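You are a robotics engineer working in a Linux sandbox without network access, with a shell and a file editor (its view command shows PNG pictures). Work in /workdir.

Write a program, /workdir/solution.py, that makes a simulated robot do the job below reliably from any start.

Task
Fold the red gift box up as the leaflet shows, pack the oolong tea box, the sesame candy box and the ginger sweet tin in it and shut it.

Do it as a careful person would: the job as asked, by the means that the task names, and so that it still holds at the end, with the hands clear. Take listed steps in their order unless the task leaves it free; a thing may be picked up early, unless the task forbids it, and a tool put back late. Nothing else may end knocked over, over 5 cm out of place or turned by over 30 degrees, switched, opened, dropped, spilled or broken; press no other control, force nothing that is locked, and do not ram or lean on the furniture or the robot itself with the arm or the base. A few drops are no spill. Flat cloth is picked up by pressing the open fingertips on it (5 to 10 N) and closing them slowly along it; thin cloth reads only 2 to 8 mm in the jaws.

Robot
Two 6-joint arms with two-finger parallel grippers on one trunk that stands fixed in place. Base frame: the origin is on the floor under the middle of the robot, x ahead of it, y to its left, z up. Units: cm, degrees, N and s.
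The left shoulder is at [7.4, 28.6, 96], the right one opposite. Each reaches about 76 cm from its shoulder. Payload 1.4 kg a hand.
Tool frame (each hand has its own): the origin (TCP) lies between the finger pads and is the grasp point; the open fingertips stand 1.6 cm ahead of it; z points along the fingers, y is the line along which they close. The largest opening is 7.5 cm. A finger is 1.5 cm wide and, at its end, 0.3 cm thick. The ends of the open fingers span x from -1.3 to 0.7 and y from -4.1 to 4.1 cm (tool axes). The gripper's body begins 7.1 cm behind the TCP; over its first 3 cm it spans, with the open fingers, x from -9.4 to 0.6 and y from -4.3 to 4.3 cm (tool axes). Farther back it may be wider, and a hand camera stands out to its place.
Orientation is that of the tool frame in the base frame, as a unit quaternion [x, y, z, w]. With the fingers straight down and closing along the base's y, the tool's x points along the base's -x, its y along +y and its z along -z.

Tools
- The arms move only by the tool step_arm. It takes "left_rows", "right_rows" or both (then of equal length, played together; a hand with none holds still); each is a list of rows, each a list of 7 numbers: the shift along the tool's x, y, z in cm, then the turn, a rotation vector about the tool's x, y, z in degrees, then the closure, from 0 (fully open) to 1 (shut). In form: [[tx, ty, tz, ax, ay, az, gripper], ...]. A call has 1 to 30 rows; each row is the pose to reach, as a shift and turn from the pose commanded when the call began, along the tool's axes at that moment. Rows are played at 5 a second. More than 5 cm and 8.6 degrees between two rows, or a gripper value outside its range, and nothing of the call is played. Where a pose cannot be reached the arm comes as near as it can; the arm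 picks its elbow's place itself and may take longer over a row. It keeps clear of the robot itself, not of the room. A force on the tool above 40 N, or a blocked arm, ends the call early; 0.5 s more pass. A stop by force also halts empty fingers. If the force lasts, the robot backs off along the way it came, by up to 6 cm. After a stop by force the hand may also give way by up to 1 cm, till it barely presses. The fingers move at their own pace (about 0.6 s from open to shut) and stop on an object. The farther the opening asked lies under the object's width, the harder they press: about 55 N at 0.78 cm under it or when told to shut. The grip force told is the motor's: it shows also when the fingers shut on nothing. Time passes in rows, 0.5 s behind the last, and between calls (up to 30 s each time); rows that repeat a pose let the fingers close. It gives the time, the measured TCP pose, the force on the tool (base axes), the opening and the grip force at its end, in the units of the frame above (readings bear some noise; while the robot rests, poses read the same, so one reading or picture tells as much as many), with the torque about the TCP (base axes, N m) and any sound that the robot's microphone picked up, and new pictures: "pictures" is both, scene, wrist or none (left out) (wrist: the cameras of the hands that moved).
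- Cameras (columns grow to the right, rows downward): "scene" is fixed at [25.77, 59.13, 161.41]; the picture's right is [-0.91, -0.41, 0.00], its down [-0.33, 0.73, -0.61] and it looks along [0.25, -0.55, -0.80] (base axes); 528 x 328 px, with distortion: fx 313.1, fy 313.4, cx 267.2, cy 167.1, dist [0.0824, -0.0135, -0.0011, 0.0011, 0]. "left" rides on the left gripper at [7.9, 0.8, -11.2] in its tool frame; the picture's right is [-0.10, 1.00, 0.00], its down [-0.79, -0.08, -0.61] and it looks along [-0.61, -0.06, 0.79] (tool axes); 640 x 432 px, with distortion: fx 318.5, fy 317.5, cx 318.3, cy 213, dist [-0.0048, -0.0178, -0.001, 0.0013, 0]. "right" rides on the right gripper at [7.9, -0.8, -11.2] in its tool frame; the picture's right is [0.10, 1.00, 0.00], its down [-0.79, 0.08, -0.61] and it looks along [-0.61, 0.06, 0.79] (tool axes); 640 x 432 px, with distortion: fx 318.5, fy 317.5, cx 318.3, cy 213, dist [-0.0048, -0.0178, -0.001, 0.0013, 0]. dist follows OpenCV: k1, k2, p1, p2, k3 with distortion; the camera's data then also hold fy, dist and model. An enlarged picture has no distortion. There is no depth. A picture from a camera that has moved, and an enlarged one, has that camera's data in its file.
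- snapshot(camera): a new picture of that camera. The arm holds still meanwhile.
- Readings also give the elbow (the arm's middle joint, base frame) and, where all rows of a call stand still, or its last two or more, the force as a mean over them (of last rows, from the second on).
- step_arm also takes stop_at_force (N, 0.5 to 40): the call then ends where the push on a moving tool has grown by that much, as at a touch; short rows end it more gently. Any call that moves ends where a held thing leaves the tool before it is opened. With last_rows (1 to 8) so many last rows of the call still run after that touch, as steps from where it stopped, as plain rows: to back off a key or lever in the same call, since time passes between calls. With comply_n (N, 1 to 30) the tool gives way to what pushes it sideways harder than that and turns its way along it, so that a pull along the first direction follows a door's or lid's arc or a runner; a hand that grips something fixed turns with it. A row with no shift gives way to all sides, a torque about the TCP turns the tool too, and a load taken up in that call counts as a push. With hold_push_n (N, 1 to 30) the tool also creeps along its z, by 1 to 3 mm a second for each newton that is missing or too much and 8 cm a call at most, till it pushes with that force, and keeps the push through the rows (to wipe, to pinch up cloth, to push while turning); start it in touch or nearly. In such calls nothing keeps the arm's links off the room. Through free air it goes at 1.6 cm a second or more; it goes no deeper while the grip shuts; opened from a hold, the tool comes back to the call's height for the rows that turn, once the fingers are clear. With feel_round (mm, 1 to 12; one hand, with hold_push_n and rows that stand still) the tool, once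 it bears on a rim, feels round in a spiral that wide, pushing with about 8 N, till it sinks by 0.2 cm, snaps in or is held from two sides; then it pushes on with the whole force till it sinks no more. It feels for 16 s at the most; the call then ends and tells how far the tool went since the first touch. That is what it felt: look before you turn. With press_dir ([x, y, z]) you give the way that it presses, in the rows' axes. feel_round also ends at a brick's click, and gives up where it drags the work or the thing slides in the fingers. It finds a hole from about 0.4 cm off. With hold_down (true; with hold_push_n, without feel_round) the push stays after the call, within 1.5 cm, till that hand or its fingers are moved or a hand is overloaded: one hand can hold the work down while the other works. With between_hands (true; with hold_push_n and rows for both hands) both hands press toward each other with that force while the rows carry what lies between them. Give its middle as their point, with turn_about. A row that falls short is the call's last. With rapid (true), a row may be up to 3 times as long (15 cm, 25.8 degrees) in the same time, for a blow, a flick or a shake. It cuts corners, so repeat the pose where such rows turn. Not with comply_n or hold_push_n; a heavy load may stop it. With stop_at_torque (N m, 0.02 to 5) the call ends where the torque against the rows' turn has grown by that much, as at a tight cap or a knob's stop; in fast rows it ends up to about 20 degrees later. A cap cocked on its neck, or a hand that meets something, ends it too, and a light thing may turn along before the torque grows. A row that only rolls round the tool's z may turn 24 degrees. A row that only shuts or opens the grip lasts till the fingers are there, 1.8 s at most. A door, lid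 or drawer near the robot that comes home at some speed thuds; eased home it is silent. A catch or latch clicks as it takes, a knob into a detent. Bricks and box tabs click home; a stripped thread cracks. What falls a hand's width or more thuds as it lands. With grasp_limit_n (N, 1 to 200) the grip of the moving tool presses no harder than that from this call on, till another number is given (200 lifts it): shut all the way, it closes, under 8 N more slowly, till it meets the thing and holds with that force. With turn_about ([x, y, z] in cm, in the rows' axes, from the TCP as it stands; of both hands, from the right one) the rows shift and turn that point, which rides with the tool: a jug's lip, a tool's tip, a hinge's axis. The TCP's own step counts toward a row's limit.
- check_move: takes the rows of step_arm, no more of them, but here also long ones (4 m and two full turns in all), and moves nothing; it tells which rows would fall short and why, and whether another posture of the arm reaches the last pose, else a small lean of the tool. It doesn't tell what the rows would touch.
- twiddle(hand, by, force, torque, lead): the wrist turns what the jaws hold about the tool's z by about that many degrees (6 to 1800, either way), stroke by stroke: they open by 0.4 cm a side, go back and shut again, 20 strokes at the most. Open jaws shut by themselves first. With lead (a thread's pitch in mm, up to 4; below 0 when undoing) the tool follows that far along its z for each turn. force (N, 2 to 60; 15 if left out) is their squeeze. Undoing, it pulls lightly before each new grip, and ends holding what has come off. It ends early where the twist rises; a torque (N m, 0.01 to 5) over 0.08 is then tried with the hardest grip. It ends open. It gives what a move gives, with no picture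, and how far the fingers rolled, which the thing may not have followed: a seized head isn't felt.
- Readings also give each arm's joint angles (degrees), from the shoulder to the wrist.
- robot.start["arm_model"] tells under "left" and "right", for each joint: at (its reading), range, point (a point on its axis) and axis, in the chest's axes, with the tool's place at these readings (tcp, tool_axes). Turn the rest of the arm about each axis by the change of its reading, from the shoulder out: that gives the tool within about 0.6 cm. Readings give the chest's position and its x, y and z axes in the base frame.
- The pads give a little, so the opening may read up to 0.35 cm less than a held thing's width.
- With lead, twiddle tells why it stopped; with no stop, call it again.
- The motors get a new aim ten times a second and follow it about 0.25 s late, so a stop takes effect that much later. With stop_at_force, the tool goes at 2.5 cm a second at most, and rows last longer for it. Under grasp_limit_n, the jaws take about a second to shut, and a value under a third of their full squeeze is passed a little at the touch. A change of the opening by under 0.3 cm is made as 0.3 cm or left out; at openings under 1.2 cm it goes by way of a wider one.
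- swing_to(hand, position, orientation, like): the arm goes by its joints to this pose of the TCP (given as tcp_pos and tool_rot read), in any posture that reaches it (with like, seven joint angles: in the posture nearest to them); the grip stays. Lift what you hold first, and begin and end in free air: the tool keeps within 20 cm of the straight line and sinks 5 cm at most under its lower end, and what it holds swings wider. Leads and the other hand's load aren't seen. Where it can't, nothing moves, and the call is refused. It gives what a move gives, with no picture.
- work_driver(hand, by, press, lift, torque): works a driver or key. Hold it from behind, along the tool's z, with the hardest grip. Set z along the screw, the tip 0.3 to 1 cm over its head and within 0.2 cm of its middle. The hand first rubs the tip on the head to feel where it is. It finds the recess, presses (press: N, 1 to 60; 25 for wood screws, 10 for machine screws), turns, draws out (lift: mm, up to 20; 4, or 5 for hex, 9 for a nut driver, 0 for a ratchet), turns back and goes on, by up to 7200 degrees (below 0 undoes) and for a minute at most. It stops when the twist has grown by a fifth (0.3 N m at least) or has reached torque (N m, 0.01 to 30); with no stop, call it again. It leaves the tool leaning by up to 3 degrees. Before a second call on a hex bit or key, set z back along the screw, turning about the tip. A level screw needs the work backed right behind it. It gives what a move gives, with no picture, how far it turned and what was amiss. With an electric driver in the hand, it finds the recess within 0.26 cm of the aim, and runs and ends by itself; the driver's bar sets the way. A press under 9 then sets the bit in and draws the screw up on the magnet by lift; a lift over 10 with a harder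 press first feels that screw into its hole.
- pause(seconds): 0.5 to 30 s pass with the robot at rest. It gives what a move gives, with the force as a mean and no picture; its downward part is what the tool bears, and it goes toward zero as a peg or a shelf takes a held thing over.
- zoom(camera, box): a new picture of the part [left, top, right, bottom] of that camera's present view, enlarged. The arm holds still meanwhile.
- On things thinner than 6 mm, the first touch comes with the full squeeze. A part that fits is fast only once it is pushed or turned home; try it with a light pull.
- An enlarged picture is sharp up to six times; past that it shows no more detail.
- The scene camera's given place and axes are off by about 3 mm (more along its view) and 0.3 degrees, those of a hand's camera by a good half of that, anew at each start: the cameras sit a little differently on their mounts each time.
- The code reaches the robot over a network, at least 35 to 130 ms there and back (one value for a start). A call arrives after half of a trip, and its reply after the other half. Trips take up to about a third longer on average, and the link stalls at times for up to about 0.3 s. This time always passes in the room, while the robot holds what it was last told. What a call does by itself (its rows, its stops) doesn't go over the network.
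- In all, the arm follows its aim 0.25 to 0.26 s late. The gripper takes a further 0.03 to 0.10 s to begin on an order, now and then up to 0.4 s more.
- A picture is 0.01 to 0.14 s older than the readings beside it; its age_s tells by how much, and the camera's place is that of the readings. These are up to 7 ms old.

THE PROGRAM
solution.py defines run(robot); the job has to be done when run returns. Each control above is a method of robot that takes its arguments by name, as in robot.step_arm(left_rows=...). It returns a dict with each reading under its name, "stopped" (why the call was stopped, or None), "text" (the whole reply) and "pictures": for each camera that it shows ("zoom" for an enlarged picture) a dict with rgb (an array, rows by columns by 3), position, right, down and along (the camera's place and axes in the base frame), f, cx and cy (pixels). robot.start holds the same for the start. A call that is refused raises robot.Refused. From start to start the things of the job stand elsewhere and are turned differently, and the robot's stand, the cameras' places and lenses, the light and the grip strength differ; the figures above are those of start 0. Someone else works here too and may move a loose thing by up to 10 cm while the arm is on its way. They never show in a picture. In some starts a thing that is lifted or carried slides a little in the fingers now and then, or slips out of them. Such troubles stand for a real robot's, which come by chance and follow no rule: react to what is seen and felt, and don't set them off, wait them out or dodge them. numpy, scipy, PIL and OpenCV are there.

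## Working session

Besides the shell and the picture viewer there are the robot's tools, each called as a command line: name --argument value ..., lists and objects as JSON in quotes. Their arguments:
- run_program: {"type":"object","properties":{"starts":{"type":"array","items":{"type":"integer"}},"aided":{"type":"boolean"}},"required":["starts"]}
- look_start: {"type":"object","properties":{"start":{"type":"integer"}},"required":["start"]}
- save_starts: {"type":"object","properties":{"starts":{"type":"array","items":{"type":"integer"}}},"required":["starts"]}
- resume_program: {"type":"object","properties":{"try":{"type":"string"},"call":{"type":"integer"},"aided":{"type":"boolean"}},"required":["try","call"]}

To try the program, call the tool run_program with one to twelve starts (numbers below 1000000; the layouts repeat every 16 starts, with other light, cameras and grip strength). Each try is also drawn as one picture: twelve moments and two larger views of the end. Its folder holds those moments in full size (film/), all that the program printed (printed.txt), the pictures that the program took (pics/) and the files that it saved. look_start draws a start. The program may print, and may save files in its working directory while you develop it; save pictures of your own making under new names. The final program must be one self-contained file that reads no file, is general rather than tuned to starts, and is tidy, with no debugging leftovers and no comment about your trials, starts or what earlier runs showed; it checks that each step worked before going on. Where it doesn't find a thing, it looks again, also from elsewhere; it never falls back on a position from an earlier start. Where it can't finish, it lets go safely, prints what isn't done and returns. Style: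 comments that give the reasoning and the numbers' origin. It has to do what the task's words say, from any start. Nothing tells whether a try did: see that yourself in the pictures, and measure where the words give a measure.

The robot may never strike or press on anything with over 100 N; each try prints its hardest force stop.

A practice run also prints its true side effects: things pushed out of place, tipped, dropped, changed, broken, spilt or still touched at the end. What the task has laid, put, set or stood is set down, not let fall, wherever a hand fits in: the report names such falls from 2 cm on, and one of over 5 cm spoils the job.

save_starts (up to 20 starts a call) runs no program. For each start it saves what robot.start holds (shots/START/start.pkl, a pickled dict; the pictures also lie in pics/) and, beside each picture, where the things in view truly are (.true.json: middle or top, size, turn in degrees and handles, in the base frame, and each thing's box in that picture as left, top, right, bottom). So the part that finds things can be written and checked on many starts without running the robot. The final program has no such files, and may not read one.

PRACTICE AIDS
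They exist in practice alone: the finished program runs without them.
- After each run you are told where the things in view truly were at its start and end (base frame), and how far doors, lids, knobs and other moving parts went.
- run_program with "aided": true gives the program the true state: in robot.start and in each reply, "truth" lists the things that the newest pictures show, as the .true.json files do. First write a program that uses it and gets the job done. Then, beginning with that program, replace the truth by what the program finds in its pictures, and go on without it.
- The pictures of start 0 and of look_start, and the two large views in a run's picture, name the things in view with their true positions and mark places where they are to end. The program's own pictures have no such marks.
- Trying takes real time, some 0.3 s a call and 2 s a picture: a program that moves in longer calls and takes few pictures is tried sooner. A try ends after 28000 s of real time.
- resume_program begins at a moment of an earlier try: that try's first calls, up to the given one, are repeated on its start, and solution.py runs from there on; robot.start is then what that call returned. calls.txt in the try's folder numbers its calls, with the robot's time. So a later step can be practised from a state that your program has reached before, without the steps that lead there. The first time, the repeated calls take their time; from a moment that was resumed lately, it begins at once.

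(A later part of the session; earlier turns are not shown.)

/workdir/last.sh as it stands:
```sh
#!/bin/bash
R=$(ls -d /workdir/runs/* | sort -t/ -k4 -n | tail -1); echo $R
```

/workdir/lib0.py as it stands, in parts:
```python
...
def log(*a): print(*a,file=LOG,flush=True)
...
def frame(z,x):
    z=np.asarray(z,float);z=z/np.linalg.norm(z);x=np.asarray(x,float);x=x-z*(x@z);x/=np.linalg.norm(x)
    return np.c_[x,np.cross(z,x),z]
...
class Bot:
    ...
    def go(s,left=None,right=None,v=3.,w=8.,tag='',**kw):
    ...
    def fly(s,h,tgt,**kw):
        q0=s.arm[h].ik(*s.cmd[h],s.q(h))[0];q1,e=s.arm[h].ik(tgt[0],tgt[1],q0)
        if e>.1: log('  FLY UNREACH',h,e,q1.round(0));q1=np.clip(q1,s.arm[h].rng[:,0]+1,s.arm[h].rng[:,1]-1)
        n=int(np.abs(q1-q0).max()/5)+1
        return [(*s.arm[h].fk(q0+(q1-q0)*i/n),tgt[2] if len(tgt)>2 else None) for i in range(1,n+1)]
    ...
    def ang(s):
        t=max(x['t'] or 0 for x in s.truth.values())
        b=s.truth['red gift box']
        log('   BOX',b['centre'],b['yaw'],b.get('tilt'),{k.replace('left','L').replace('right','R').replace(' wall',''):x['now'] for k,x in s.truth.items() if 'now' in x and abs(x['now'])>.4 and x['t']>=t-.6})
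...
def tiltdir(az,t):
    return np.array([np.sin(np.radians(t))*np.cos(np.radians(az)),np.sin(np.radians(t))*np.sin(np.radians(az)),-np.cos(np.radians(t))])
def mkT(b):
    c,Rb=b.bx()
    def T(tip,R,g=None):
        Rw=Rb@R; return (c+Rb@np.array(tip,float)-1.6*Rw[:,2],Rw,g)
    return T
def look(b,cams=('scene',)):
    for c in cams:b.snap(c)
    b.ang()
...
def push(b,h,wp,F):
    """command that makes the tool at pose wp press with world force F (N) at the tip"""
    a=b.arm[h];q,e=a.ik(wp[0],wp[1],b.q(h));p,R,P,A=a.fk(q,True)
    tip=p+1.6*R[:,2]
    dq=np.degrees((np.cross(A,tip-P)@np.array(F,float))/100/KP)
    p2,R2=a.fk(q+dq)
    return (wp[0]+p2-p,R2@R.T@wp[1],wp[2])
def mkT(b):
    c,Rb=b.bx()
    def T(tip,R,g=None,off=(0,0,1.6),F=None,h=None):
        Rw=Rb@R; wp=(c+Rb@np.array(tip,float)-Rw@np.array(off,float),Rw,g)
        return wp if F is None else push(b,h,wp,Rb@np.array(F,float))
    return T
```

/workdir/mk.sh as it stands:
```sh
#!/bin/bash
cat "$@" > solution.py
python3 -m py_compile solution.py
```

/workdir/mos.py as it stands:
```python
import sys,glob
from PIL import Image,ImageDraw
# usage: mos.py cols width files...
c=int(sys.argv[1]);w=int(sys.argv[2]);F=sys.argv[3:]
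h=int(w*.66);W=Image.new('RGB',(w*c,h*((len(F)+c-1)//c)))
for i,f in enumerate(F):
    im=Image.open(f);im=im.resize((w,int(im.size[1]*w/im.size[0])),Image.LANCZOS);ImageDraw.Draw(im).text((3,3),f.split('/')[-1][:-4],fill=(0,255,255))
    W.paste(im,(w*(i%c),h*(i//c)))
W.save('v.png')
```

```bash
cd /workdir; R=$(./last.sh); cat $R/log.txt; python3 mos.py 5 300 $(ls $R/pics/*left.png | tail -n +2|head -15)
```

```text
down t 16.9 l at [28.83 11.95 76.63] err [0.16 0.   0.36] [-0.2 -0.7 -0.1] F [-0.3  0.   4.4] w 7.49
in t 20.3 l at [30.69 12.25 76.75] err [-2.99  0.46 -0.89] [ 0.7  7.4 -0.7] F [-5.1 -0.8 -0.6] w 7.49
up t 21.7 l at [31.1  12.59 76.93] err [-3.2   0.89 -1.47] [ 1.4  7.9 -0.6] F [-4.2 -0.3  0. ] w 7.49
   BOX [41.5, 11.6, 74.2] -79.0 0 {'front': 0.7}
up t 22.7 l at [31.13 12.59 77.3 ] err [-3.16  0.87 -1.59] [ 1.5  7.7 -0.8] F [-4.8 -0.9 -1.8] w 7.49
   BOX [41.5, 11.6, 74.2] -79.0 0 {'front': 3.7}
up t 23.9 l at [31.18 12.6  77.91] err [-3.09  0.86 -1.59] [ 1.3  7.7 -0.8] F [-5.2  0.1 -4. ] w 7.49
   BOX [41.5, 11.6, 74.3] -79.0 1 {'front': 5.4, 'back': 1.1}
up t 25.1 l at [33.7  11.68 79.92] err [-0.55 -0.08 -0.38] [-0.   1.3 -0. ] F [-0.7 -0.9  0.1] w 7.49
   BOX [41.5, 11.6, 74.1] -79.0 0 {}
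push t 31.7 l at [34.62 13.16 79.13] err [-0.    0.01  0.08] [ 0.  -0.3  0.3] F [-3.6  2.4  0.3] w 7.49
   BOX [41.3, 11.5, 74.2] -79.0 0 {}
   BOX [41.3, 11.5, 74.2] -79.0 0 {}
push t 35.9 l at [37.01 13.76 79.17] err [-0.05  0.04  0.12] [ 0.  -0.3  0.2] F [-1.3  1.   0.5] w 7.49
   BOX [41.3, 11.5, 74.2] -79.0 0 {}
   BOX [41.3, 11.5, 74.2] -79.0 0 {}
push t 40.8 l at [38.51 13.92 79.26] err [-0.01 -0.13  0.21] [ 0.  -0.3  0.2] F [-1.2  1.1  0.2] w 7.49
   BOX [41.3, 11.5, 74.2] -79.0 0 {}
   BOX [41.3, 11.5, 74.2] -79.0 0 {}
push t 46.1 l at [40.03 14.43 79.18] err [0.05 0.04 0.13] [ 0.  -0.3  0.1] F [ 0.1 -0.1  0.1] w 7.49
   BOX [41.3, 11.5, 74.2] -79.0 0 {}
   BOX [41.3, 11.5, 74.2] -79.0 0 {}
push t 52.4 l at [41.47 14.74 79.36] err [0.03 0.01 0.31] [ 0.  -0.3  0.2] F [-2.2  1.   0.2] w 7.49
   BOX [41.3, 11.5, 74.2] -79.0 0 {}
   BOX [41.3, 11.5, 74.2] -79.0 0 {}
   BOX [41.3, 11.5, 74.2] -79.0 0 {}
   BOX [41.3, 11.5, 74.2] -79.0 0 {}
```

View /workdir/v.png

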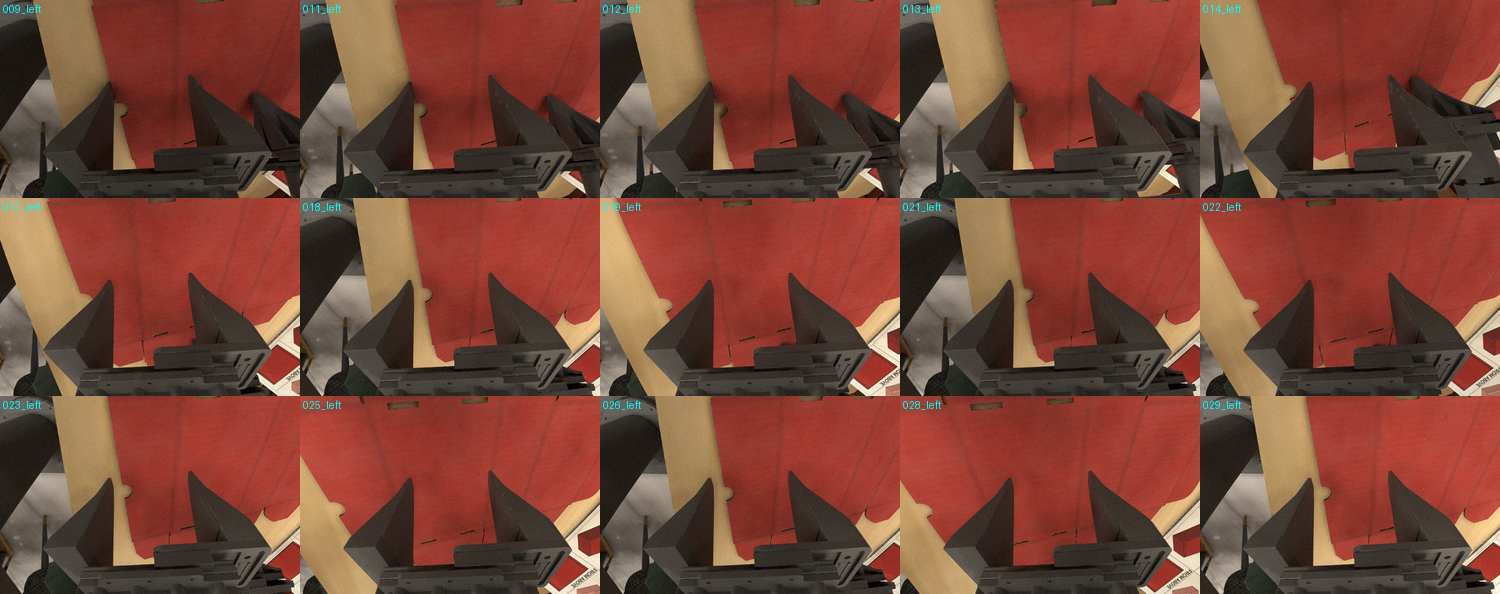

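```bash
cd /workdir; cat > e4.py <<'E'
def run(robot):
    b=Bot(robot);T=mkT(b)
    RH=frame(tiltdir(150,35),[0,-1,0])
    RL=frame(tiltdir(90,25),[-1,0,0]); s=-np.sign(RL[1,1]); off=(0,s*3.9,1.6)
    L=lambda y,z,F=None:T([-3,y,z],RL,0,off,F,'left')
    b.go(left=b.fly('left',T([0,7,5],frame([0,0,-1],[-1,0,0]),1)))
    D=frame([0,0,-1],[-1,0,0])
    b.go(left=[T([0,7,.4],D,1),T([0,7,.3],D,1,F=[0,0,-4],h='left')],v=1)
    b.go(left=[T([0,4,.3],D,1,F=[0,-1.5,-4],h='left'),T([0,4,.3],D,1,F=[0,0,-4],h='left'),T([0,4,4],D,1)],v=.7,pictures='wrist');b.ang()
    T=mkT(b)
    b.go(left=b.fly('left',L(-15,6)))
    b.go(right=b.fly('right',T([12,0,6],RH,1)))
    b.go(right=[T([12,-3,.6],RH,1)])
    b.go(right=[T([12,-3,.6],RH,1,F=[0,0,-12],h='right')],v=.5)
    b.go(left=[L(-15,-1.5),L(-12,-1.5)],v=1)
    for z in(-.5,.3,1.0,1.7,2.5):
        b.go(left=[L(-12,z),(None,),(None,),(None,)],v=.3,tag='up',pictures='wrist');b.ang()
    for y in(-9,-6.5,-5,-3.5,-2):
        b.go(left=[L(y,2.5)],v=.7,tag='push',pictures='wrist');b.ang()
        b.go(left=[L(-14,2.5)],v=1.5,pictures='wrist');b.ang()
    robot.pause(seconds=10);look(b,('left',))
    robot.pause(seconds=30);look(b,('left',))
E
./mk.sh lib0.py e4.py
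```

```text
(no output)
```

run_program --starts '[12]' --aided true

```text
start 12: the program ran to its end; ended at 106 s after 28 calls; force stops 0; side effects: gift box right side is still touched; picture: runs/013_start12/film.png
truly, at the start (base frame, cm): red gift box middle [44.1, 18.2, 74.1], turned -86.0 degrees; oolong tea box middle [64.2, -31.3, 75.5], turned 14.0 degrees; red gift box inside top [44.5, 18.2, 74.3], turned -86.0 degrees; sesame candy box middle [62.3, -24.0, 75.3], turned 14.0 degrees; ginger sweet tin middle [60.5, -16.4, 75.3], turned 14.0 degrees; red gift box front wall middle [34.4, 17.6, 74.1], turned to 0.0 degrees (shut 90.0, open 0.0); red gift box right front ear middle [35.3, 4.7, 74.1], turned to -0.0 degrees (shut 90.0, open 0.0); red gift box right outer wall middle [45.0, 4.4, 74.1], turned to 0.0 degrees (shut 90.0, open 0.0); red gift box left front ear middle [33.7, 30.4, 74.1], turned to -0.0 degrees (shut 90.0, open 0.0); red gift box right wall top middle [45.2, 0.7, 74.1], turned to 0.0 degrees (shut 90.0, open 0.0); red gift box right inner wall middle [45.4, -3.0, 74.1], turned to 0.0 degrees (shut 90.0, open 0.0); red gift box left outer wall middle [43.3, 31.9, 74.1], turned to 0.0 degrees (shut 90.0, open 0.0); red gift box back wall middle [53.9, 18.8, 74.1], turned to -0.0 degrees (shut 90.0, open 0.0); red gift box right back ear middle [54.6, 5.9, 74.1], turned to 0.0 degrees (shut 90.0, open 0.0); red gift box left wall top middle [43.1, 35.6, 74.1], turned to 0.0 degrees (shut 90.0, open 0.0); red gift box left inner wall middle [42.8, 39.3, 74.1], turned to 0.0 degrees (shut 90.0, open 0.0)
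truly, at the end (base frame, cm): red gift box middle [44.3, 18.0, 74.2], turned -91.0 degrees; oolong tea box middle [64.2, -31.3, 75.5], turned 14.0 degrees; red gift box inside top [44.7, 18.0, 74.3], turned -91.0 degrees; sesame candy box middle [62.3, -24.0, 75.3], turned 14.0 degrees; ginger sweet tin middle [60.5, -16.4, 75.3], turned 14.0 degrees; red gift box right outer wall middle [44.1, 4.2, 74.1], turned to -0.0 degrees (shut 90.0, open 0.0); red gift box right wall top middle [44.0, 0.5, 74.1], turned to 0.1 degrees (shut 90.0, open 0.0); red gift box front wall middle [34.5, 18.1, 74.2], turned to 0.4 degrees (shut 90.0, open 0.0); red gift box right front ear middle [34.4, 5.3, 74.2], turned to 0.8 degrees (shut 90.0, open 0.0); red gift box right inner wall middle [43.9, -3.2, 74.2], turned to -0.0 degrees (shut 90.0, open 0.0); red gift box left front ear middle [34.9, 31.0, 74.2], turned to -0.0 degrees (shut 90.0, open 0.0); red gift box right back ear middle [53.8, 4.9, 74.2], turned to 0.8 degrees (shut 90.0, open 0.0); red gift box left outer wall middle [44.6, 31.7, 74.2], turned to 0.3 degrees (shut 90.0, open 0.0); red gift box back wall middle [54.1, 17.8, 74.2], turned to -0.0 degrees (shut 90.0, open 0.0); red gift box left wall top middle [44.6, 35.5, 74.2], turned to -0.3 degrees (shut 90.0, open 0.0); red gift box right lid wing middle [63.6, 5.9, 74.2], turned to 1.0 degrees (shut 90.0, open 0.0)
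truly, parts that move: red gift box front wall turns from 90 (shut) to 0 (open) degrees: 0 at the start, 0 to 6 on the way, 0.4 at the end; red gift box right front ear turns from 90 (shut) to 0 (open) degrees: -0 at the start, -0 to 6 on the way, 0.8 at the end; red gift box right outer wall turns from 90 (shut) to 0 (open) degrees: 0 at the start, 0 to 6.8 on the way, -0 at the end; red gift box left front ear turns from 90 (shut) to 0 (open) degrees: -0 at the start, -0 to -0 on the way, -0 at the end; red gift box right wall top turns from 90 (shut) to 0 (open) degrees: 0 at the start, 0 to 0.1 on the way, 0.1 at the end; red gift box right inner wall turns from 90 (shut) to 0 (open) degrees: 0 at the start, 0 to 0 on the way, -0 at the end; red gift box left outer wall turns from 90 (shut) to 0 (open) degrees: 0 at the start, 0 to 0.3 on the way, 0.3 at the end; red gift box back wall turns from 90 (shut) to 0 (open) degrees: -0 at the start, -0 to 0.8 on the way, -0 at the end
```

```bash
cd /workdir; R=$(./last.sh); cat $R/log.txt; python3 mos.py 5 300 $(ls $R/pics/*left.png | tail -n +3|head -15)
```

```text
   BOX [43.0, 18.2, 74.2] -87.0 0 {}
up t 31.7 l at [33.03 20.93 76.09] err [-0.68  0.21 -0.51] [0.5 1.2 0. ] F [-1.1 -0.6 -0.6] w 7.49
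   BOX [43.2, 18.3, 74.4] -87.0 1 {'front': 2.2, 'R front ear': 1.0, 'R outer': 1.2, 'R back ear': 1.2}
up t 33.5 l at [32.96 20.96 76.88] err [-0.75  0.24 -0.52] [0.3 1.5 0.1] F [-0.8  0.  -2.1] w 7.49
   BOX [43.2, 18.2, 74.7] -87.0 3 {'front': 3.3, 'R front ear': 2.8, 'R outer': 3.2, 'R back ear': 3.0}
up t 35.3 l at [32.89 20.99 77.47] err [-0.82  0.27 -0.63] [ 0.4  1.7 -0.1] F [-0.3  0.8 -2.2] w 7.49
   BOX [43.2, 18.2, 75.0] -87.0 5 {'front': 4.0, 'R front ear': 4.2, 'R outer': 4.7, 'R back ear': 4.4}
up t 37.2 l at [32.83 21.   78.08] err [-0.88  0.28 -0.72] [ 0.5  2.2 -0.1] F [-0.8 -0.6 -2.2] w 7.49
   BOX [43.2, 18.2, 75.2] -87.0 6 {'front': 4.9, 'R front ear': 5.2, 'R outer': 5.8, 'back': 0.6, 'R back ear': 5.4}
up t 39.0 l at [32.67 21.05 78.85] err [-1.04  0.33 -0.75] [ 0.4  2.5 -0.1] F [-2.5 -0.8 -1.7] w 7.49
   BOX [43.2, 18.2, 75.4] -87.0 7 {'front': 6.0, 'R front ear': 6.0, 'R outer': 6.8, 'back': 0.8, 'R back ear': 6.3}
push t 40.6 l at [34.19 21.68 78.36] err [-2.52  0.81 -1.24] [ 1.3  5.4 -0.1] F [-4.6  1.9 -0.3] w 7.49
   BOX [44.3, 17.9, 75.1] -91.0 5 {'front': 5.8, 'R front ear': 4.6, 'R outer': 5.2, 'back': 0.6, 'R back ear': 4.9}
   BOX [44.3, 18.0, 74.2] -91.0 0 {'R front ear': 0.8, 'R back ear': 0.8, 'R lid wing': 1.0}
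push t 44.9 l at [39.22 21.11 79.69] err [0.01 0.1  0.09] [ 0.1 -0.2  0. ] F [-1.5 -0.9  0.9] w 7.49
   BOX [44.3, 18.0, 74.2] -91.0 0 {'R front ear': 0.8, 'R back ear': 0.8}
   BOX [44.3, 18.0, 74.2] -91.0 0 {'R front ear': 0.8, 'R back ear': 0.8, 'R lid wing': 1.0}
push t 49.8 l at [40.58 21.03 79.74] err [-0.12 -0.05  0.14] [ 0.  -0.3 -0. ] F [-2.   0.5  0.2] w 7.49
   BOX [44.3, 18.0, 74.2] -91.0 0 {'R front ear': 0.8, 'R back ear': 0.8}
   BOX [44.3, 18.0, 74.2] -91.0 0 {'R front ear': 0.8, 'R back ear': 0.8, 'R lid wing': 1.0}
push t 55.4 l at [42.14 21.11 79.63] err [-0.06 -0.05  0.03] [ 0.  -0.2 -0. ] F [-1.   0.2  0.5] w 7.49
   BOX [44.3, 18.0, 74.2] -91.0 0 {'R front ear': 0.8, 'R back ear': 0.8}
   BOX [44.3, 18.0, 74.2] -91.0 0 {'R front ear': 0.8, 'R back ear': 0.8, 'R lid wing': 1.0}
push t 61.9 l at [43.59 21.29 79.73] err [-0.11  0.05  0.13] [ 0.1 -0.2  0. ] F [-1.1  0.8  0.1] w 7.49
   BOX [44.3, 18.0, 74.2] -91.0 0 {'R front ear': 0.8, 'R back ear': 0.8}
   BOX [44.3, 18.0, 74.2] -91.0 0 {'R front ear': 0.8, 'R back ear': 0.8, 'R lid wing': 1.0}
   BOX [44.3, 18.0, 74.2] -91.0 0 {'R front ear': 0.8, 'R back ear': 0.8, 'R lid wing': 1.0}
   BOX [44.3, 18.0, 74.2] -91.0 0 {'R front ear': 0.8, 'R back ear': 0.8, 'R lid wing': 1.0}
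```

View /workdir/v.png

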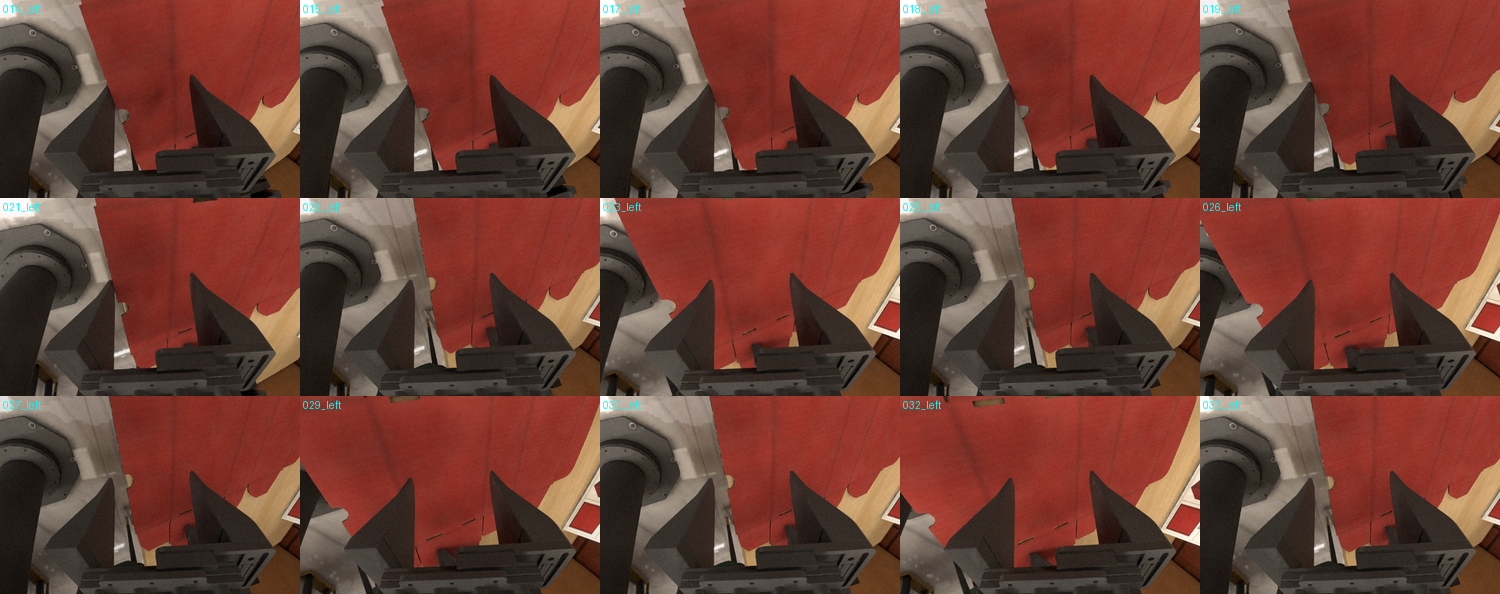

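```bash
cd /workdir; cat > e4.py <<'E'
def run(robot):
    b=Bot(robot);T=mkT(b)
    RH=frame(tiltdir(160,40),[0,-1,0])
    RL=frame(tiltdir(90,40),[-1,0,0])
    L=lambda y,z,F=None:T([-7,y,z],RL,1,(0,0,1.6),F,'left')
    b.go(left=b.fly('left',T([0,7,5],frame([0,0,-1],[-1,0,0]),1)))
    D=frame([0,0,-1],[-1,0,0])
    b.go(left=[T([0,7,.4],D,1),T([0,7,.3],D,1,F=[0,0,-6],h='left')],v=1)
    b.go(left=[T([0,3,.3],D,1,F=[0,-2.5,-6],h='left'),T([0,3,.3],D,1,F=[0,0,-6],h='left'),T([0,3,4],D,1)],v=.7,pictures='wrist');b.ang()
    T=mkT(b)
    b.go(left=b.fly('left',L(-15,6)))
    b.go(right=b.fly('right',T([7,0,6],RH,1)))
    b.go(right=[T([6,-1,.6],RH,1)])
    b.go(right=[T([6,-1,.6],RH,1,F=[0,0,-14],h='right')],v=.5)
    b.go(left=[L(-15,-1.5),L(-11.5,-1.5)],v=1)
    for y,z in((-11.5,0),(-11.5,1),(-11.5,2),(-11,3),(-10,3.5)):
        b.go(left=[L(y,z),(None,),(None,),(None,)],v=.3,tag='up',pictures='wrist');b.ang()
    for y in(-9,-6.5,-5,-3.5):
        b.go(left=[L(-14,2),L(y,3.5)],v=.7,tag='push',pictures='wrist');b.ang()
        b.go(left=[L(-14,2)],v=1.5,pictures='wrist');b.ang()
    robot.pause(seconds=10);look(b,('left',))
    robot.pause(seconds=30);look(b,('left',))
E
./mk.sh lib0.py e4.py
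```

```text
(no output)
```

run_program --starts '[12]' --aided true

```text
start 12: the program ran to its end; ended at 94 s after 26 calls; force stops 0; side effects: gift box is still touched; picture: runs/014_start12/film.png
truly, at the start (base frame, cm): red gift box middle [44.1, 18.2, 74.1], turned -86.0 degrees; oolong tea box middle [64.2, -31.3, 75.5], turned 14.0 degrees; red gift box inside top [44.5, 18.2, 74.3], turned -86.0 degrees; sesame candy box middle [62.3, -24.0, 75.3], turned 14.0 degrees; ginger sweet tin middle [60.5, -16.4, 75.3], turned 14.0 degrees; red gift box front wall middle [34.4, 17.6, 74.1], turned to 0.0 degrees (shut 90.0, open 0.0); red gift box right front ear middle [35.3, 4.7, 74.1], turned to -0.0 degrees (shut 90.0, open 0.0); red gift box right outer wall middle [45.0, 4.4, 74.1], turned to 0.0 degrees (shut 90.0, open 0.0); red gift box left front ear middle [33.7, 30.4, 74.1], turned to -0.0 degrees (shut 90.0, open 0.0); red gift box right wall top middle [45.2, 0.7, 74.1], turned to 0.0 degrees (shut 90.0, open 0.0); red gift box right inner wall middle [45.4, -3.0, 74.1], turned to 0.0 degrees (shut 90.0, open 0.0); red gift box left outer wall middle [43.3, 31.9, 74.1], turned to 0.0 degrees (shut 90.0, open 0.0); red gift box back wall middle [53.9, 18.8, 74.1], turned to -0.0 degrees (shut 90.0, open 0.0); red gift box right back ear middle [54.6, 5.9, 74.1], turned to 0.0 degrees (shut 90.0, open 0.0); red gift box left wall top middle [43.1, 35.6, 74.1], turned to 0.0 degrees (shut 90.0, open 0.0); red gift box left inner wall middle [42.8, 39.3, 74.1], turned to 0.0 degrees (shut 90.0, open 0.0)
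truly, at the end (base frame, cm): red gift box middle [41.9, 18.3, 74.1], turned -87.0 degrees; oolong tea box middle [64.2, -31.3, 75.5], turned 14.0 degrees; red gift box inside top [42.3, 18.3, 74.3], turned -87.0 degrees; sesame candy box middle [62.3, -24.0, 75.3], turned 14.0 degrees; red gift box right outer wall middle [42.7, 4.6, 74.1], turned to 0.0 degrees (shut 90.0, open 0.0); red gift box left front ear middle [31.5, 30.6, 74.2], turned to 0.0 degrees (shut 90.0, open 0.0); red gift box front wall middle [32.2, 17.7, 74.1], turned to -0.0 degrees (shut 90.0, open 0.0); red gift box right wall top middle [42.9, 0.8, 74.1], turned to -0.0 degrees (shut 90.0, open 0.0); red gift box right front ear middle [33.0, 4.9, 74.2], turned to 0.0 degrees (shut 90.0, open 0.0); red gift box right back ear middle [52.3, 6.0, 74.2], turned to 0.0 degrees (shut 90.0, open 0.0); red gift box right inner wall middle [43.1, -2.8, 74.1], turned to 0.0 degrees (shut 90.0, open 0.0); red gift box back wall middle [51.7, 18.9, 74.1], turned to -0.0 degrees (shut 90.0, open 0.0); red gift box left outer wall middle [41.1, 32.0, 74.1], turned to -0.0 degrees (shut 90.0, open 0.0); red gift box left wall top middle [40.9, 35.8, 74.1], turned to 0.0 degrees (shut 90.0, open 0.0); red gift box right lid wing middle [62.1, 7.7, 74.2], turned to 0.0 degrees (shut 90.0, open 0.0); red gift box left inner wall middle [40.7, 39.4, 74.1], turned to -0.0 degrees (shut 90.0, open 0.0)
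truly, parts that move: red gift box front wall turns from 90 (shut) to 0 (open) degrees: 0 at the start, 0 to 0 on the way, -0 at the end; red gift box right front ear turns from 90 (shut) to 0 (open) degrees: -0 at the start, -0 to -0 on the way, 0 at the end; red gift box right outer wall turns from 90 (shut) to 0 (open) degrees: 0 at the start, 0 to 0 on the way, 0 at the end; red gift box left front ear turns from 90 (shut) to 0 (open) degrees: -0 at the start, -0 to -0 on the way, 0 at the end; red gift box right wall top turns from 90 (shut) to 0 (open) degrees: 0 at the start, 0 to 0 on the way, -0 at the end; red gift box right inner wall turns from 90 (shut) to 0 (open) degrees: 0 at the start, 0 to 0 on the way, 0 at the end; red gift box left outer wall turns from 90 (shut) to 0 (open) degrees: 0 at the start, 0 to 0 on the way, -0 at the end; red gift box back wall turns from 90 (shut) to 0 (open) degrees: -0 at the start, -0 to -0 on the way, -0 at the end
```

```bash
cd /workdir; R=$(./last.sh); cat $R/log.txt; python3 mos.py 5 300 $(ls $R/pics/*left.png | tail -n +3|head -15)
```

```text
   BOX [41.9, 18.2, 74.2] -87.0 0 {}
    ["left hand out of reach, approached as far as the arm can: row 3 (row 3: the arm would meet the robot's body; short by 0.6 cm and 0.0 degrees)"]
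up t 36.3 l at [28.84 24.68 75.2 ] err [-0.18  0.15 -0.03] [ 0.2  0.1 -0.3] F [-1.6  0.7  2.2] w 0.0
   BOX [41.9, 18.3, 74.1] -87.0 0 {}
up t 38.3 l at [29.   24.63 76.21] err [-0.02  0.1  -0.02] [ 0.2 -0.  -0.3] F [-0.6 -0.1 -2. ] w 0.0
   BOX [41.9, 18.3, 74.1] -87.0 0 {}
up t 40.3 l at [28.96 24.59 77.21] err [-0.06  0.06 -0.02] [ 0.2 -0.  -0.3] F [ 0.1 -0.4 -1.4] w 0.0
   BOX [41.9, 18.3, 74.1] -87.0 0 {}
up t 42.3 l at [29.38 24.73 78.12] err [-0.14  0.17 -0.11] [ 0.3  0.1 -0. ] F [-0.7 -1.5 -0.9] w 0.0
   BOX [41.9, 18.3, 74.1] -87.0 0 {}
up t 44.4 l at [30.33 24.79 78.61] err [-0.19  0.18 -0.12] [ 0.3 -0.  -0.1] F [-0.3 -0.3 -1.2] w 0.0
   BOX [41.9, 18.3, 74.1] -87.0 0 {}
push t 46.4 l at [27.02 24.34 77.43] err [-4.5  -0.33 -1.3 ] [ 0.1  0.1 -0.3] F [ 0.5 -0.1  0.4] w 0.0
    ["left hand out of reach, approached as far as the arm can: row 7 (row 7: the arm would meet the robot's body; short by 0.5 cm and 0.0 degrees)"]
   BOX [41.9, 18.3, 74.1] -87.0 0 {}
    ["left hand out of reach, approached as far as the arm can: row 1 (row 1: the arm would meet the robot's body; short by 0.5 cm and 0.0 degrees)"]
   BOX [41.9, 18.3, 74.1] -87.0 0 {}
push t 48.1 l at [27.02 24.34 77.43] err [-7.   -0.46 -1.3 ] [ 0.1  0.1 -0.3] F [1.2 0.4 0.6] w 0.0
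    ["left hand out of reach, approached as far as the arm can: row 1 (row 1: the arm would meet the robot's body; short by 0.6 cm and 0.0 degrees)"]
   BOX [41.9, 18.3, 74.1] -87.0 0 {}
    ["left hand out of reach, approached as far as the arm can: row 1 (row 1: the arm would meet the robot's body; short by 0.6 cm and 0.0 degrees)"]
   BOX [41.9, 18.3, 74.1] -87.0 0 {}
push t 49.8 l at [27.02 24.34 77.42] err [-8.49 -0.53 -1.31] [ 0.1  0.1 -0.3] F [ 0.2 -0.4  0.7] w 0.0
    ["left hand out of reach, approached as far as the arm can: row 1 (row 1: the arm would meet the robot's body; short by 0.5 cm and 0.0 degrees)"]
   BOX [41.9, 18.3, 74.1] -87.0 0 {}
    ["left hand out of reach, approached as far as the arm can: row 1 (row 1: the arm would meet the robot's body; short by 0.5 cm and 0.0 degrees)"]
   BOX [41.9, 18.3, 74.1] -87.0 0 {}
push t 51.4 l at [27.01 24.34 77.42] err [-10.    -0.61  -1.31] [ 0.1  0.1 -0.3] F [-0.6 -0.2  1.8] w 0.0
    ["left hand out of reach, approached as far as the arm can: row 1 (row 1: the arm would meet the robot's body; short by 0.5 cm and 0.0 degrees)"]
   BOX [41.9, 18.3, 74.1] -87.0 0 {}
    ["left hand out of reach, approached as far as the arm can: row 1 (row 1: the arm would meet the robot's body; short by 0.4 cm and 0.0 degrees)"]
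   BOX [41.9, 18.3, 74.1] -87.0 0 {}
   BOX [41.9, 18.3, 74.1] -87.0 0 {}
   BOX [41.9, 18.3, 74.1] -87.0 0 {}
```

View /workdir/v.png

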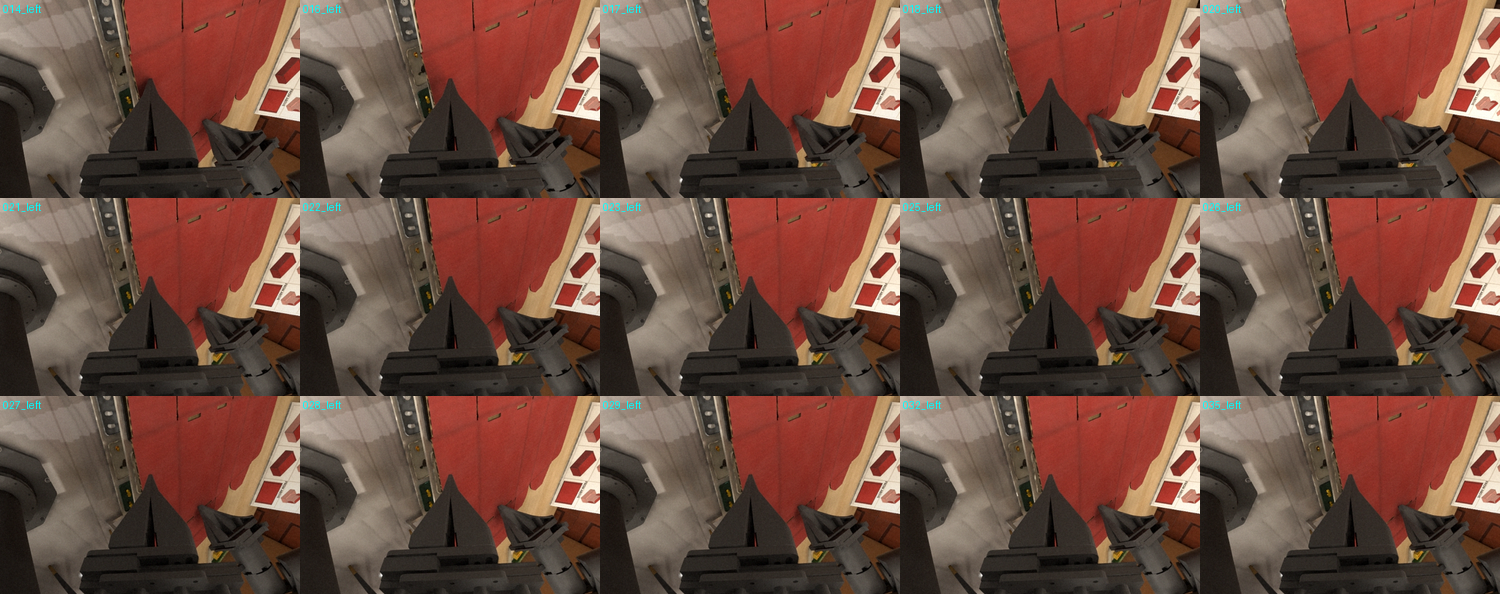

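```bash
cd /workdir
cat > e5.py <<'E'
def run(robot):
    b=Bot(robot);T=mkT(b)
    RH=frame(tiltdir(160,40),[0,-1,0])
    RL=frame(tiltdir(0,15),[0,-1,0]); s=-np.sign(RL[0,1]); off=(0,s*3.8,1.6)
    L=lambda x,z,F=None:T([x,0,z],RL,0,off,F,'left')
    b.go(left=b.fly('left',L(-26.5,4)))
    b.go(right=b.fly('right',T([3,0,6],RH,1)))
    b.go(right=[T([3,0,.6],RH,1)])
    b.go(right=[T([3,0,.6],RH,1,F=[0,0,-12],h='right')],v=.5)
    b.go(left=[L(-26,.1),L(-26,.1,[0,0,-2.5])],v=.5)
    b.go(left=[L(-24.6,.1,[1.5,0,-2]),L(-24.6,.1,[4,0,-1])],v=.3)
    for a in(8,16,24,32,40):
        c,s_=np.cos(np.radians(a)),np.sin(np.radians(a))
        b.go(left=[L(-10.33-14.25*c,.1+14.25*s_,[3.5*c+s_,0,-3.5*s_+c])],v=.4,tag='up',pictures='wrist');b.ang()
    b.go(left=[L(-18,5)],v=.5,tag='in',pictures='wrist');b.ang()
    for x in(-15,-12,-10,-8,-6):
        b.go(left=[L(x,4)],v=.7,tag='push',pictures='wrist');b.ang()
        b.go(left=[L(-18,2),L(-22,1)],v=1.5,pictures='wrist');b.ang()
    robot.pause(seconds=10);look(b,('left',))
    robot.pause(seconds=30);look(b,('left',))
E
./mk.sh lib0.py e5.py
```

```text
(no output)
```

run_program --starts '[14]' --aided true

```text
start 14: the program ran to its end; ended at 102 s after 26 calls; force stops 0; side effects: gift box is still touched; picture: runs/015_start14/film.png
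truly, at the start (base frame, cm): red gift box middle [35.1, 17.5, 74.1], turned -98.0 degrees; oolong tea box middle [26.9, -28.1, 75.5], turned -78.0 degrees; red gift box inside top [35.5, 17.5, 74.3], turned -98.0 degrees; sesame candy box middle [34.4, -26.6, 75.3], turned -78.0 degrees; ginger sweet tin middle [42.0, -25.0, 75.3], turned -78.0 degrees; red gift box right front ear middle [23.8, 6.1, 74.1], turned to -0.0 degrees (shut 90.0, open 0.0); red gift box right outer wall middle [33.2, 3.9, 74.1], turned to 0.0 degrees (shut 90.0, open 0.0); gift tray middle [34.4, -26.6, 74.7], turned -78.0 degrees; red gift box right wall top middle [32.7, 0.2, 74.1], turned to 0.0 degrees (shut 90.0, open 0.0); red gift box right inner wall middle [32.2, -3.4, 74.1], turned to 0.0 degrees (shut 90.0, open 0.0); red gift box front wall middle [25.4, 18.9, 74.1], turned to 0.0 degrees (shut 90.0, open 0.0); red gift box right back ear middle [42.9, 3.5, 74.1], turned to 0.0 degrees (shut 90.0, open 0.0); red gift box back wall middle [44.8, 16.2, 74.1], turned to -0.0 degrees (shut 90.0, open 0.0); red gift box right lid wing middle [52.9, 3.2, 74.1], turned to 0.0 degrees (shut 90.0, open 0.0); red gift box left front ear middle [27.3, 31.6, 74.1], turned to -0.0 degrees (shut 90.0, open 0.0); red gift box left outer wall middle [37.0, 31.2, 74.1], turned to 0.0 degrees (shut 90.0, open 0.0)
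truly, at the end (base frame, cm): red gift box middle [35.1, 17.6, 74.1], turned -98.0 degrees; oolong tea box middle [26.9, -28.1, 75.5], turned -78.0 degrees; red gift box inside top [35.5, 17.5, 74.3], turned -98.0 degrees; ginger sweet tin middle [42.0, -25.0, 75.3], turned -78.0 degrees; red gift box left wall top middle [37.5, 34.9, 74.2], turned to -0.2 degrees (shut 90.0, open 0.0); red gift box left inner wall middle [38.0, 38.5, 74.2], turned to 0.0 degrees (shut 90.0, open 0.0); red gift box left outer wall middle [37.0, 31.2, 74.2], turned to 0.1 degrees (shut 90.0, open 0.0); red gift box right outer wall middle [33.2, 4.0, 74.1], turned to 0.0 degrees (shut 90.0, open 0.0); red gift box back wall middle [44.8, 16.2, 74.1], turned to 0.0 degrees (shut 90.0, open 0.0); red gift box left back ear middle [46.5, 29.0, 74.1], turned to 0.0 degrees (shut 90.0, open 0.0); red gift box front wall middle [25.4, 18.9, 74.2], turned to 0.0 degrees (shut 90.0, open 0.0); red gift box left front ear middle [27.3, 31.6, 74.2], turned to -0.0 degrees (shut 90.0, open 0.0); red gift box right back ear middle [42.9, 3.5, 74.2], turned to 0.0 degrees (shut 90.0, open 0.0); red gift box right wall top middle [32.7, 0.3, 74.1], turned to -0.0 degrees (shut 90.0, open 0.0); red gift box right front ear middle [23.8, 6.1, 74.2], turned to 0.0 degrees (shut 90.0, open 0.0); red gift box right inner wall middle [32.2, -3.4, 74.1], turned to 0.0 degrees (shut 90.0, open 0.0)
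truly, parts that move: red gift box right front ear turns from 90 (shut) to 0 (open) degrees: -0 at the start, -0 to -0 on the way, 0 at the end; red gift box right outer wall turns from 90 (shut) to 0 (open) degrees: 0 at the start, 0 to 0 on the way, 0 at the end; red gift box right wall top turns from 90 (shut) to 0 (open) degrees: 0 at the start, 0 to 0 on the way, -0 at the end; red gift box right inner wall turns from 90 (shut) to 0 (open) degrees: 0 at the start, 0 to 0 on the way, 0 at the end; red gift box front wall turns from 90 (shut) to 0 (open) degrees: 0 at the start, 0 to 0 on the way, 0 at the end; red gift box right back ear turns from 90 (shut) to 0 (open) degrees: 0 at the start, 0 to 0 on the way, 0 at the end; red gift box back wall turns from 90 (shut) to 0 (open) degrees: -0 at the start, -0 to -0 on the way, 0 at the end; red gift box right lid wing turns from 90 (shut) to 0 (open) degrees: 0 at the start, 0 to 0 on the way, 0 at the end
```

```bash
cd /workdir; R=$(./last.sh); cat $R/log.txt; python3 mos.py 5 300 $(ls $R/pics/*left.png | tail -n +2|head -15)
```

```text
up t 20.4 l at [38.14 38.21 78.52] err [ 0.9   1.56 -0.43] [ 3.4 -2.3 -0.7] F [ 0.7  2.8 -1. ] w 7.51
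   BOX [35.1, 17.6, 74.1] -98.0 0 {'L outer': 4.8, 'L inner': 2.6, 'L top': 3.0}
up t 22.0 l at [37.39 36.71 80.6 ] err [ 0.17  0.44 -0.2 ] [ 1.  -0.2 -0.5] F [ 0.4  1.  -0.3] w 7.51
   BOX [35.1, 17.6, 74.1] -98.0 0 {}
up t 23.7 l at [37.06 35.84 82.21] err [-0.12  0.17 -0.36] [ 0.2  0.5 -0.1] F [ 2.8  2.4 -2. ] w 7.51
   BOX [35.1, 17.6, 74.1] -98.0 0 {}
up t 25.3 l at [36.94 35.02 83.93] err [-0.18  0.16 -0.3 ] [-0.   0.6 -0.1] F [ 0.7  0.3 -1.4] w 7.51
   BOX [35.1, 17.6, 74.1] -98.0 0 {}
up t 26.9 l at [36.95 33.97 85.42] err [-0.1   0.12 -0.32] [ 0.   0.6 -0.1] F [ 0.6  0.7 -0.1] w 7.51
   BOX [35.1, 17.6, 74.1] -98.0 0 {}
in t 29.5 l at [37.33 32.07 81.82] err [ 0.18 -0.03  0.29] [-0.3 -0.3  0.2] F [0.4 0.5 0.1] w 7.51
   BOX [35.1, 17.6, 74.1] -98.0 0 {}
push t 31.0 l at [36.54 29.28 80.44] err [-0.19  0.15 -0.09] [-0.3  0.5  0.2] F [1.6 0.1 0.3] w 7.51
   BOX [35.1, 17.6, 74.1] -98.0 0 {}
   BOX [35.1, 17.6, 74.1] -98.0 0 {}
push t 36.4 l at [36.2  26.44 80.25] err [-0.12  0.28 -0.28] [0.3 0.4 0.1] F [0.6 0.1 0.6] w 7.51
   BOX [35.1, 17.6, 74.1] -98.0 0 {}
   BOX [35.1, 17.6, 74.1] -98.0 0 {}
push t 42.8 l at [36.03 24.51 80.35] err [-0.01  0.33 -0.18] [0.3 0.3 0.1] F [ 1.1 -0.6 -0.2] w 7.51
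   BOX [35.1, 17.6, 74.1] -98.0 0 {}
   BOX [35.1, 17.6, 74.1] -98.0 0 {}
push t 50.0 l at [35.56 22.45 80.45] err [-0.2   0.25 -0.08] [0.4 0.3 0.2] F [ 0.9  0.8 -0.3] w 7.51
   BOX [35.1, 17.6, 74.1] -98.0 0 {}
   BOX [35.1, 17.6, 74.1] -98.0 0 {}
push t 57.9 l at [35.39 20.28 80.26] err [-0.09  0.06 -0.27] [0.4 0.4 0.2] F [ 2.2  0.6 -2. ] w 7.51
   BOX [35.1, 17.6, 74.1] -98.0 0 {}
   BOX [35.1, 17.6, 74.1] -98.0 0 {}
   BOX [35.1, 17.6, 74.1] -98.0 0 {}
   BOX [35.1, 17.6, 74.1] -98.0 0 {}
```

View /workdir/v.png

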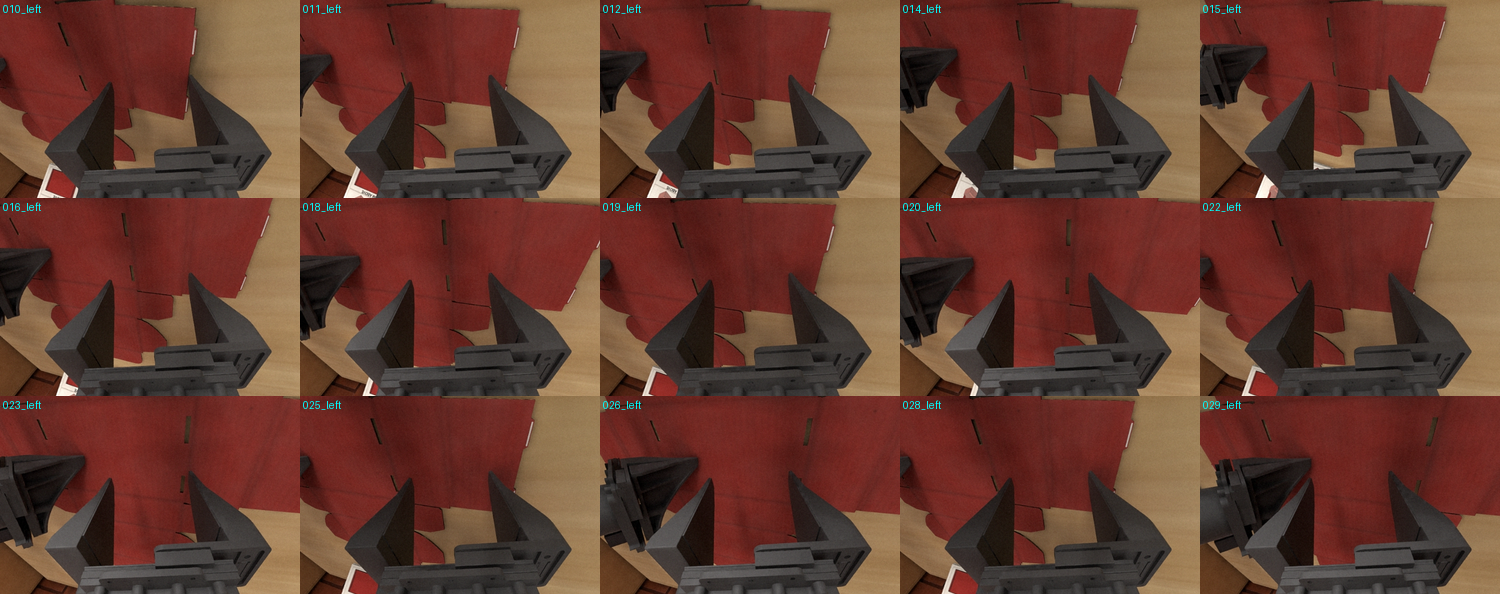

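```bash
cd /workdir; cat > e5.py <<'E'
def run(robot):
    b=Bot(robot);T=mkT(b)
    RH=frame(tiltdir(160,40),[0,-1,0])
    def L(x,z,F=None,t=15):
        RL=frame(tiltdir(0,t),[0,-1,0]); s=-np.sign(RL[0,1])
        return T([x,0,z],RL,0,(0,s*3.8,1.6),F,'left')
    b.go(left=b.fly('left',L(-26.5,4)))
    b.go(right=b.fly('right',T([3,0,6],RH,1)))
    b.go(right=[T([3,0,.6],RH,1)])
    b.go(right=[T([3,0,.6],RH,1,F=[0,0,-14],h='right')],v=.5)
    A=lambda:[b.truth[k]['now'] for k in('left outer wall','left wall top','left inner wall')]
    for t0,t1,N,steps in[(3,3,2,1),(3,3,4,1),(3,3,7,1),(15,15,2,1),(25,25,4,1),(3,35,3,1),(15,15,4,0),(3,3,4,0)]:
        T=mkT(b);out=[]
        b.go(left=[L(-26.5,2,t=t0),L(-26,.1,t=t0),L(-26,.1,[0,0,-2.5],t0)],v=1)
        b.go(left=[L(-24.6,.1,[1.5,0,-2],t0),L(-24.6,.1,[N,0,-1.5],t0)],v=.4)
        W=[]
        for a in(4,8,11,14,18,24):
            c,s_=np.cos(np.radians(a)),np.sin(np.radians(a))
            W.append(L(-10.33-14.25*c+a*.02,.1+14.25*s_,[N*c+s_,0,-N*s_+c],t0+(t1-t0)*min(1,a/14)))
            if steps:
                b.go(left=W[-1:],v=.4,pictures='wrist');out.append(A())
                if A()[0]<.5 and A()[1]<3:break
        if not steps: b.go(left=W,v=1.5,pictures='wrist');out.append(A())
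        log(t0,t1,N,steps,out)
        b.go(left=[L(-28,4,t=t1)],v=1.5,pictures='wrist');b.ang()
        if A()[0]>3 or A()[1]>3: 
            b.go(left=[L(-27,12,t=5),L(-22,12,t=5),L(-22,.3,t=5),L(-22,.3,[0,0,-4],t=5),L(-22,6,t=5)],v=2,pictures='wrist');b.ang()
E
./mk.sh lib0.py e5.py
```

```text
(no output)
```

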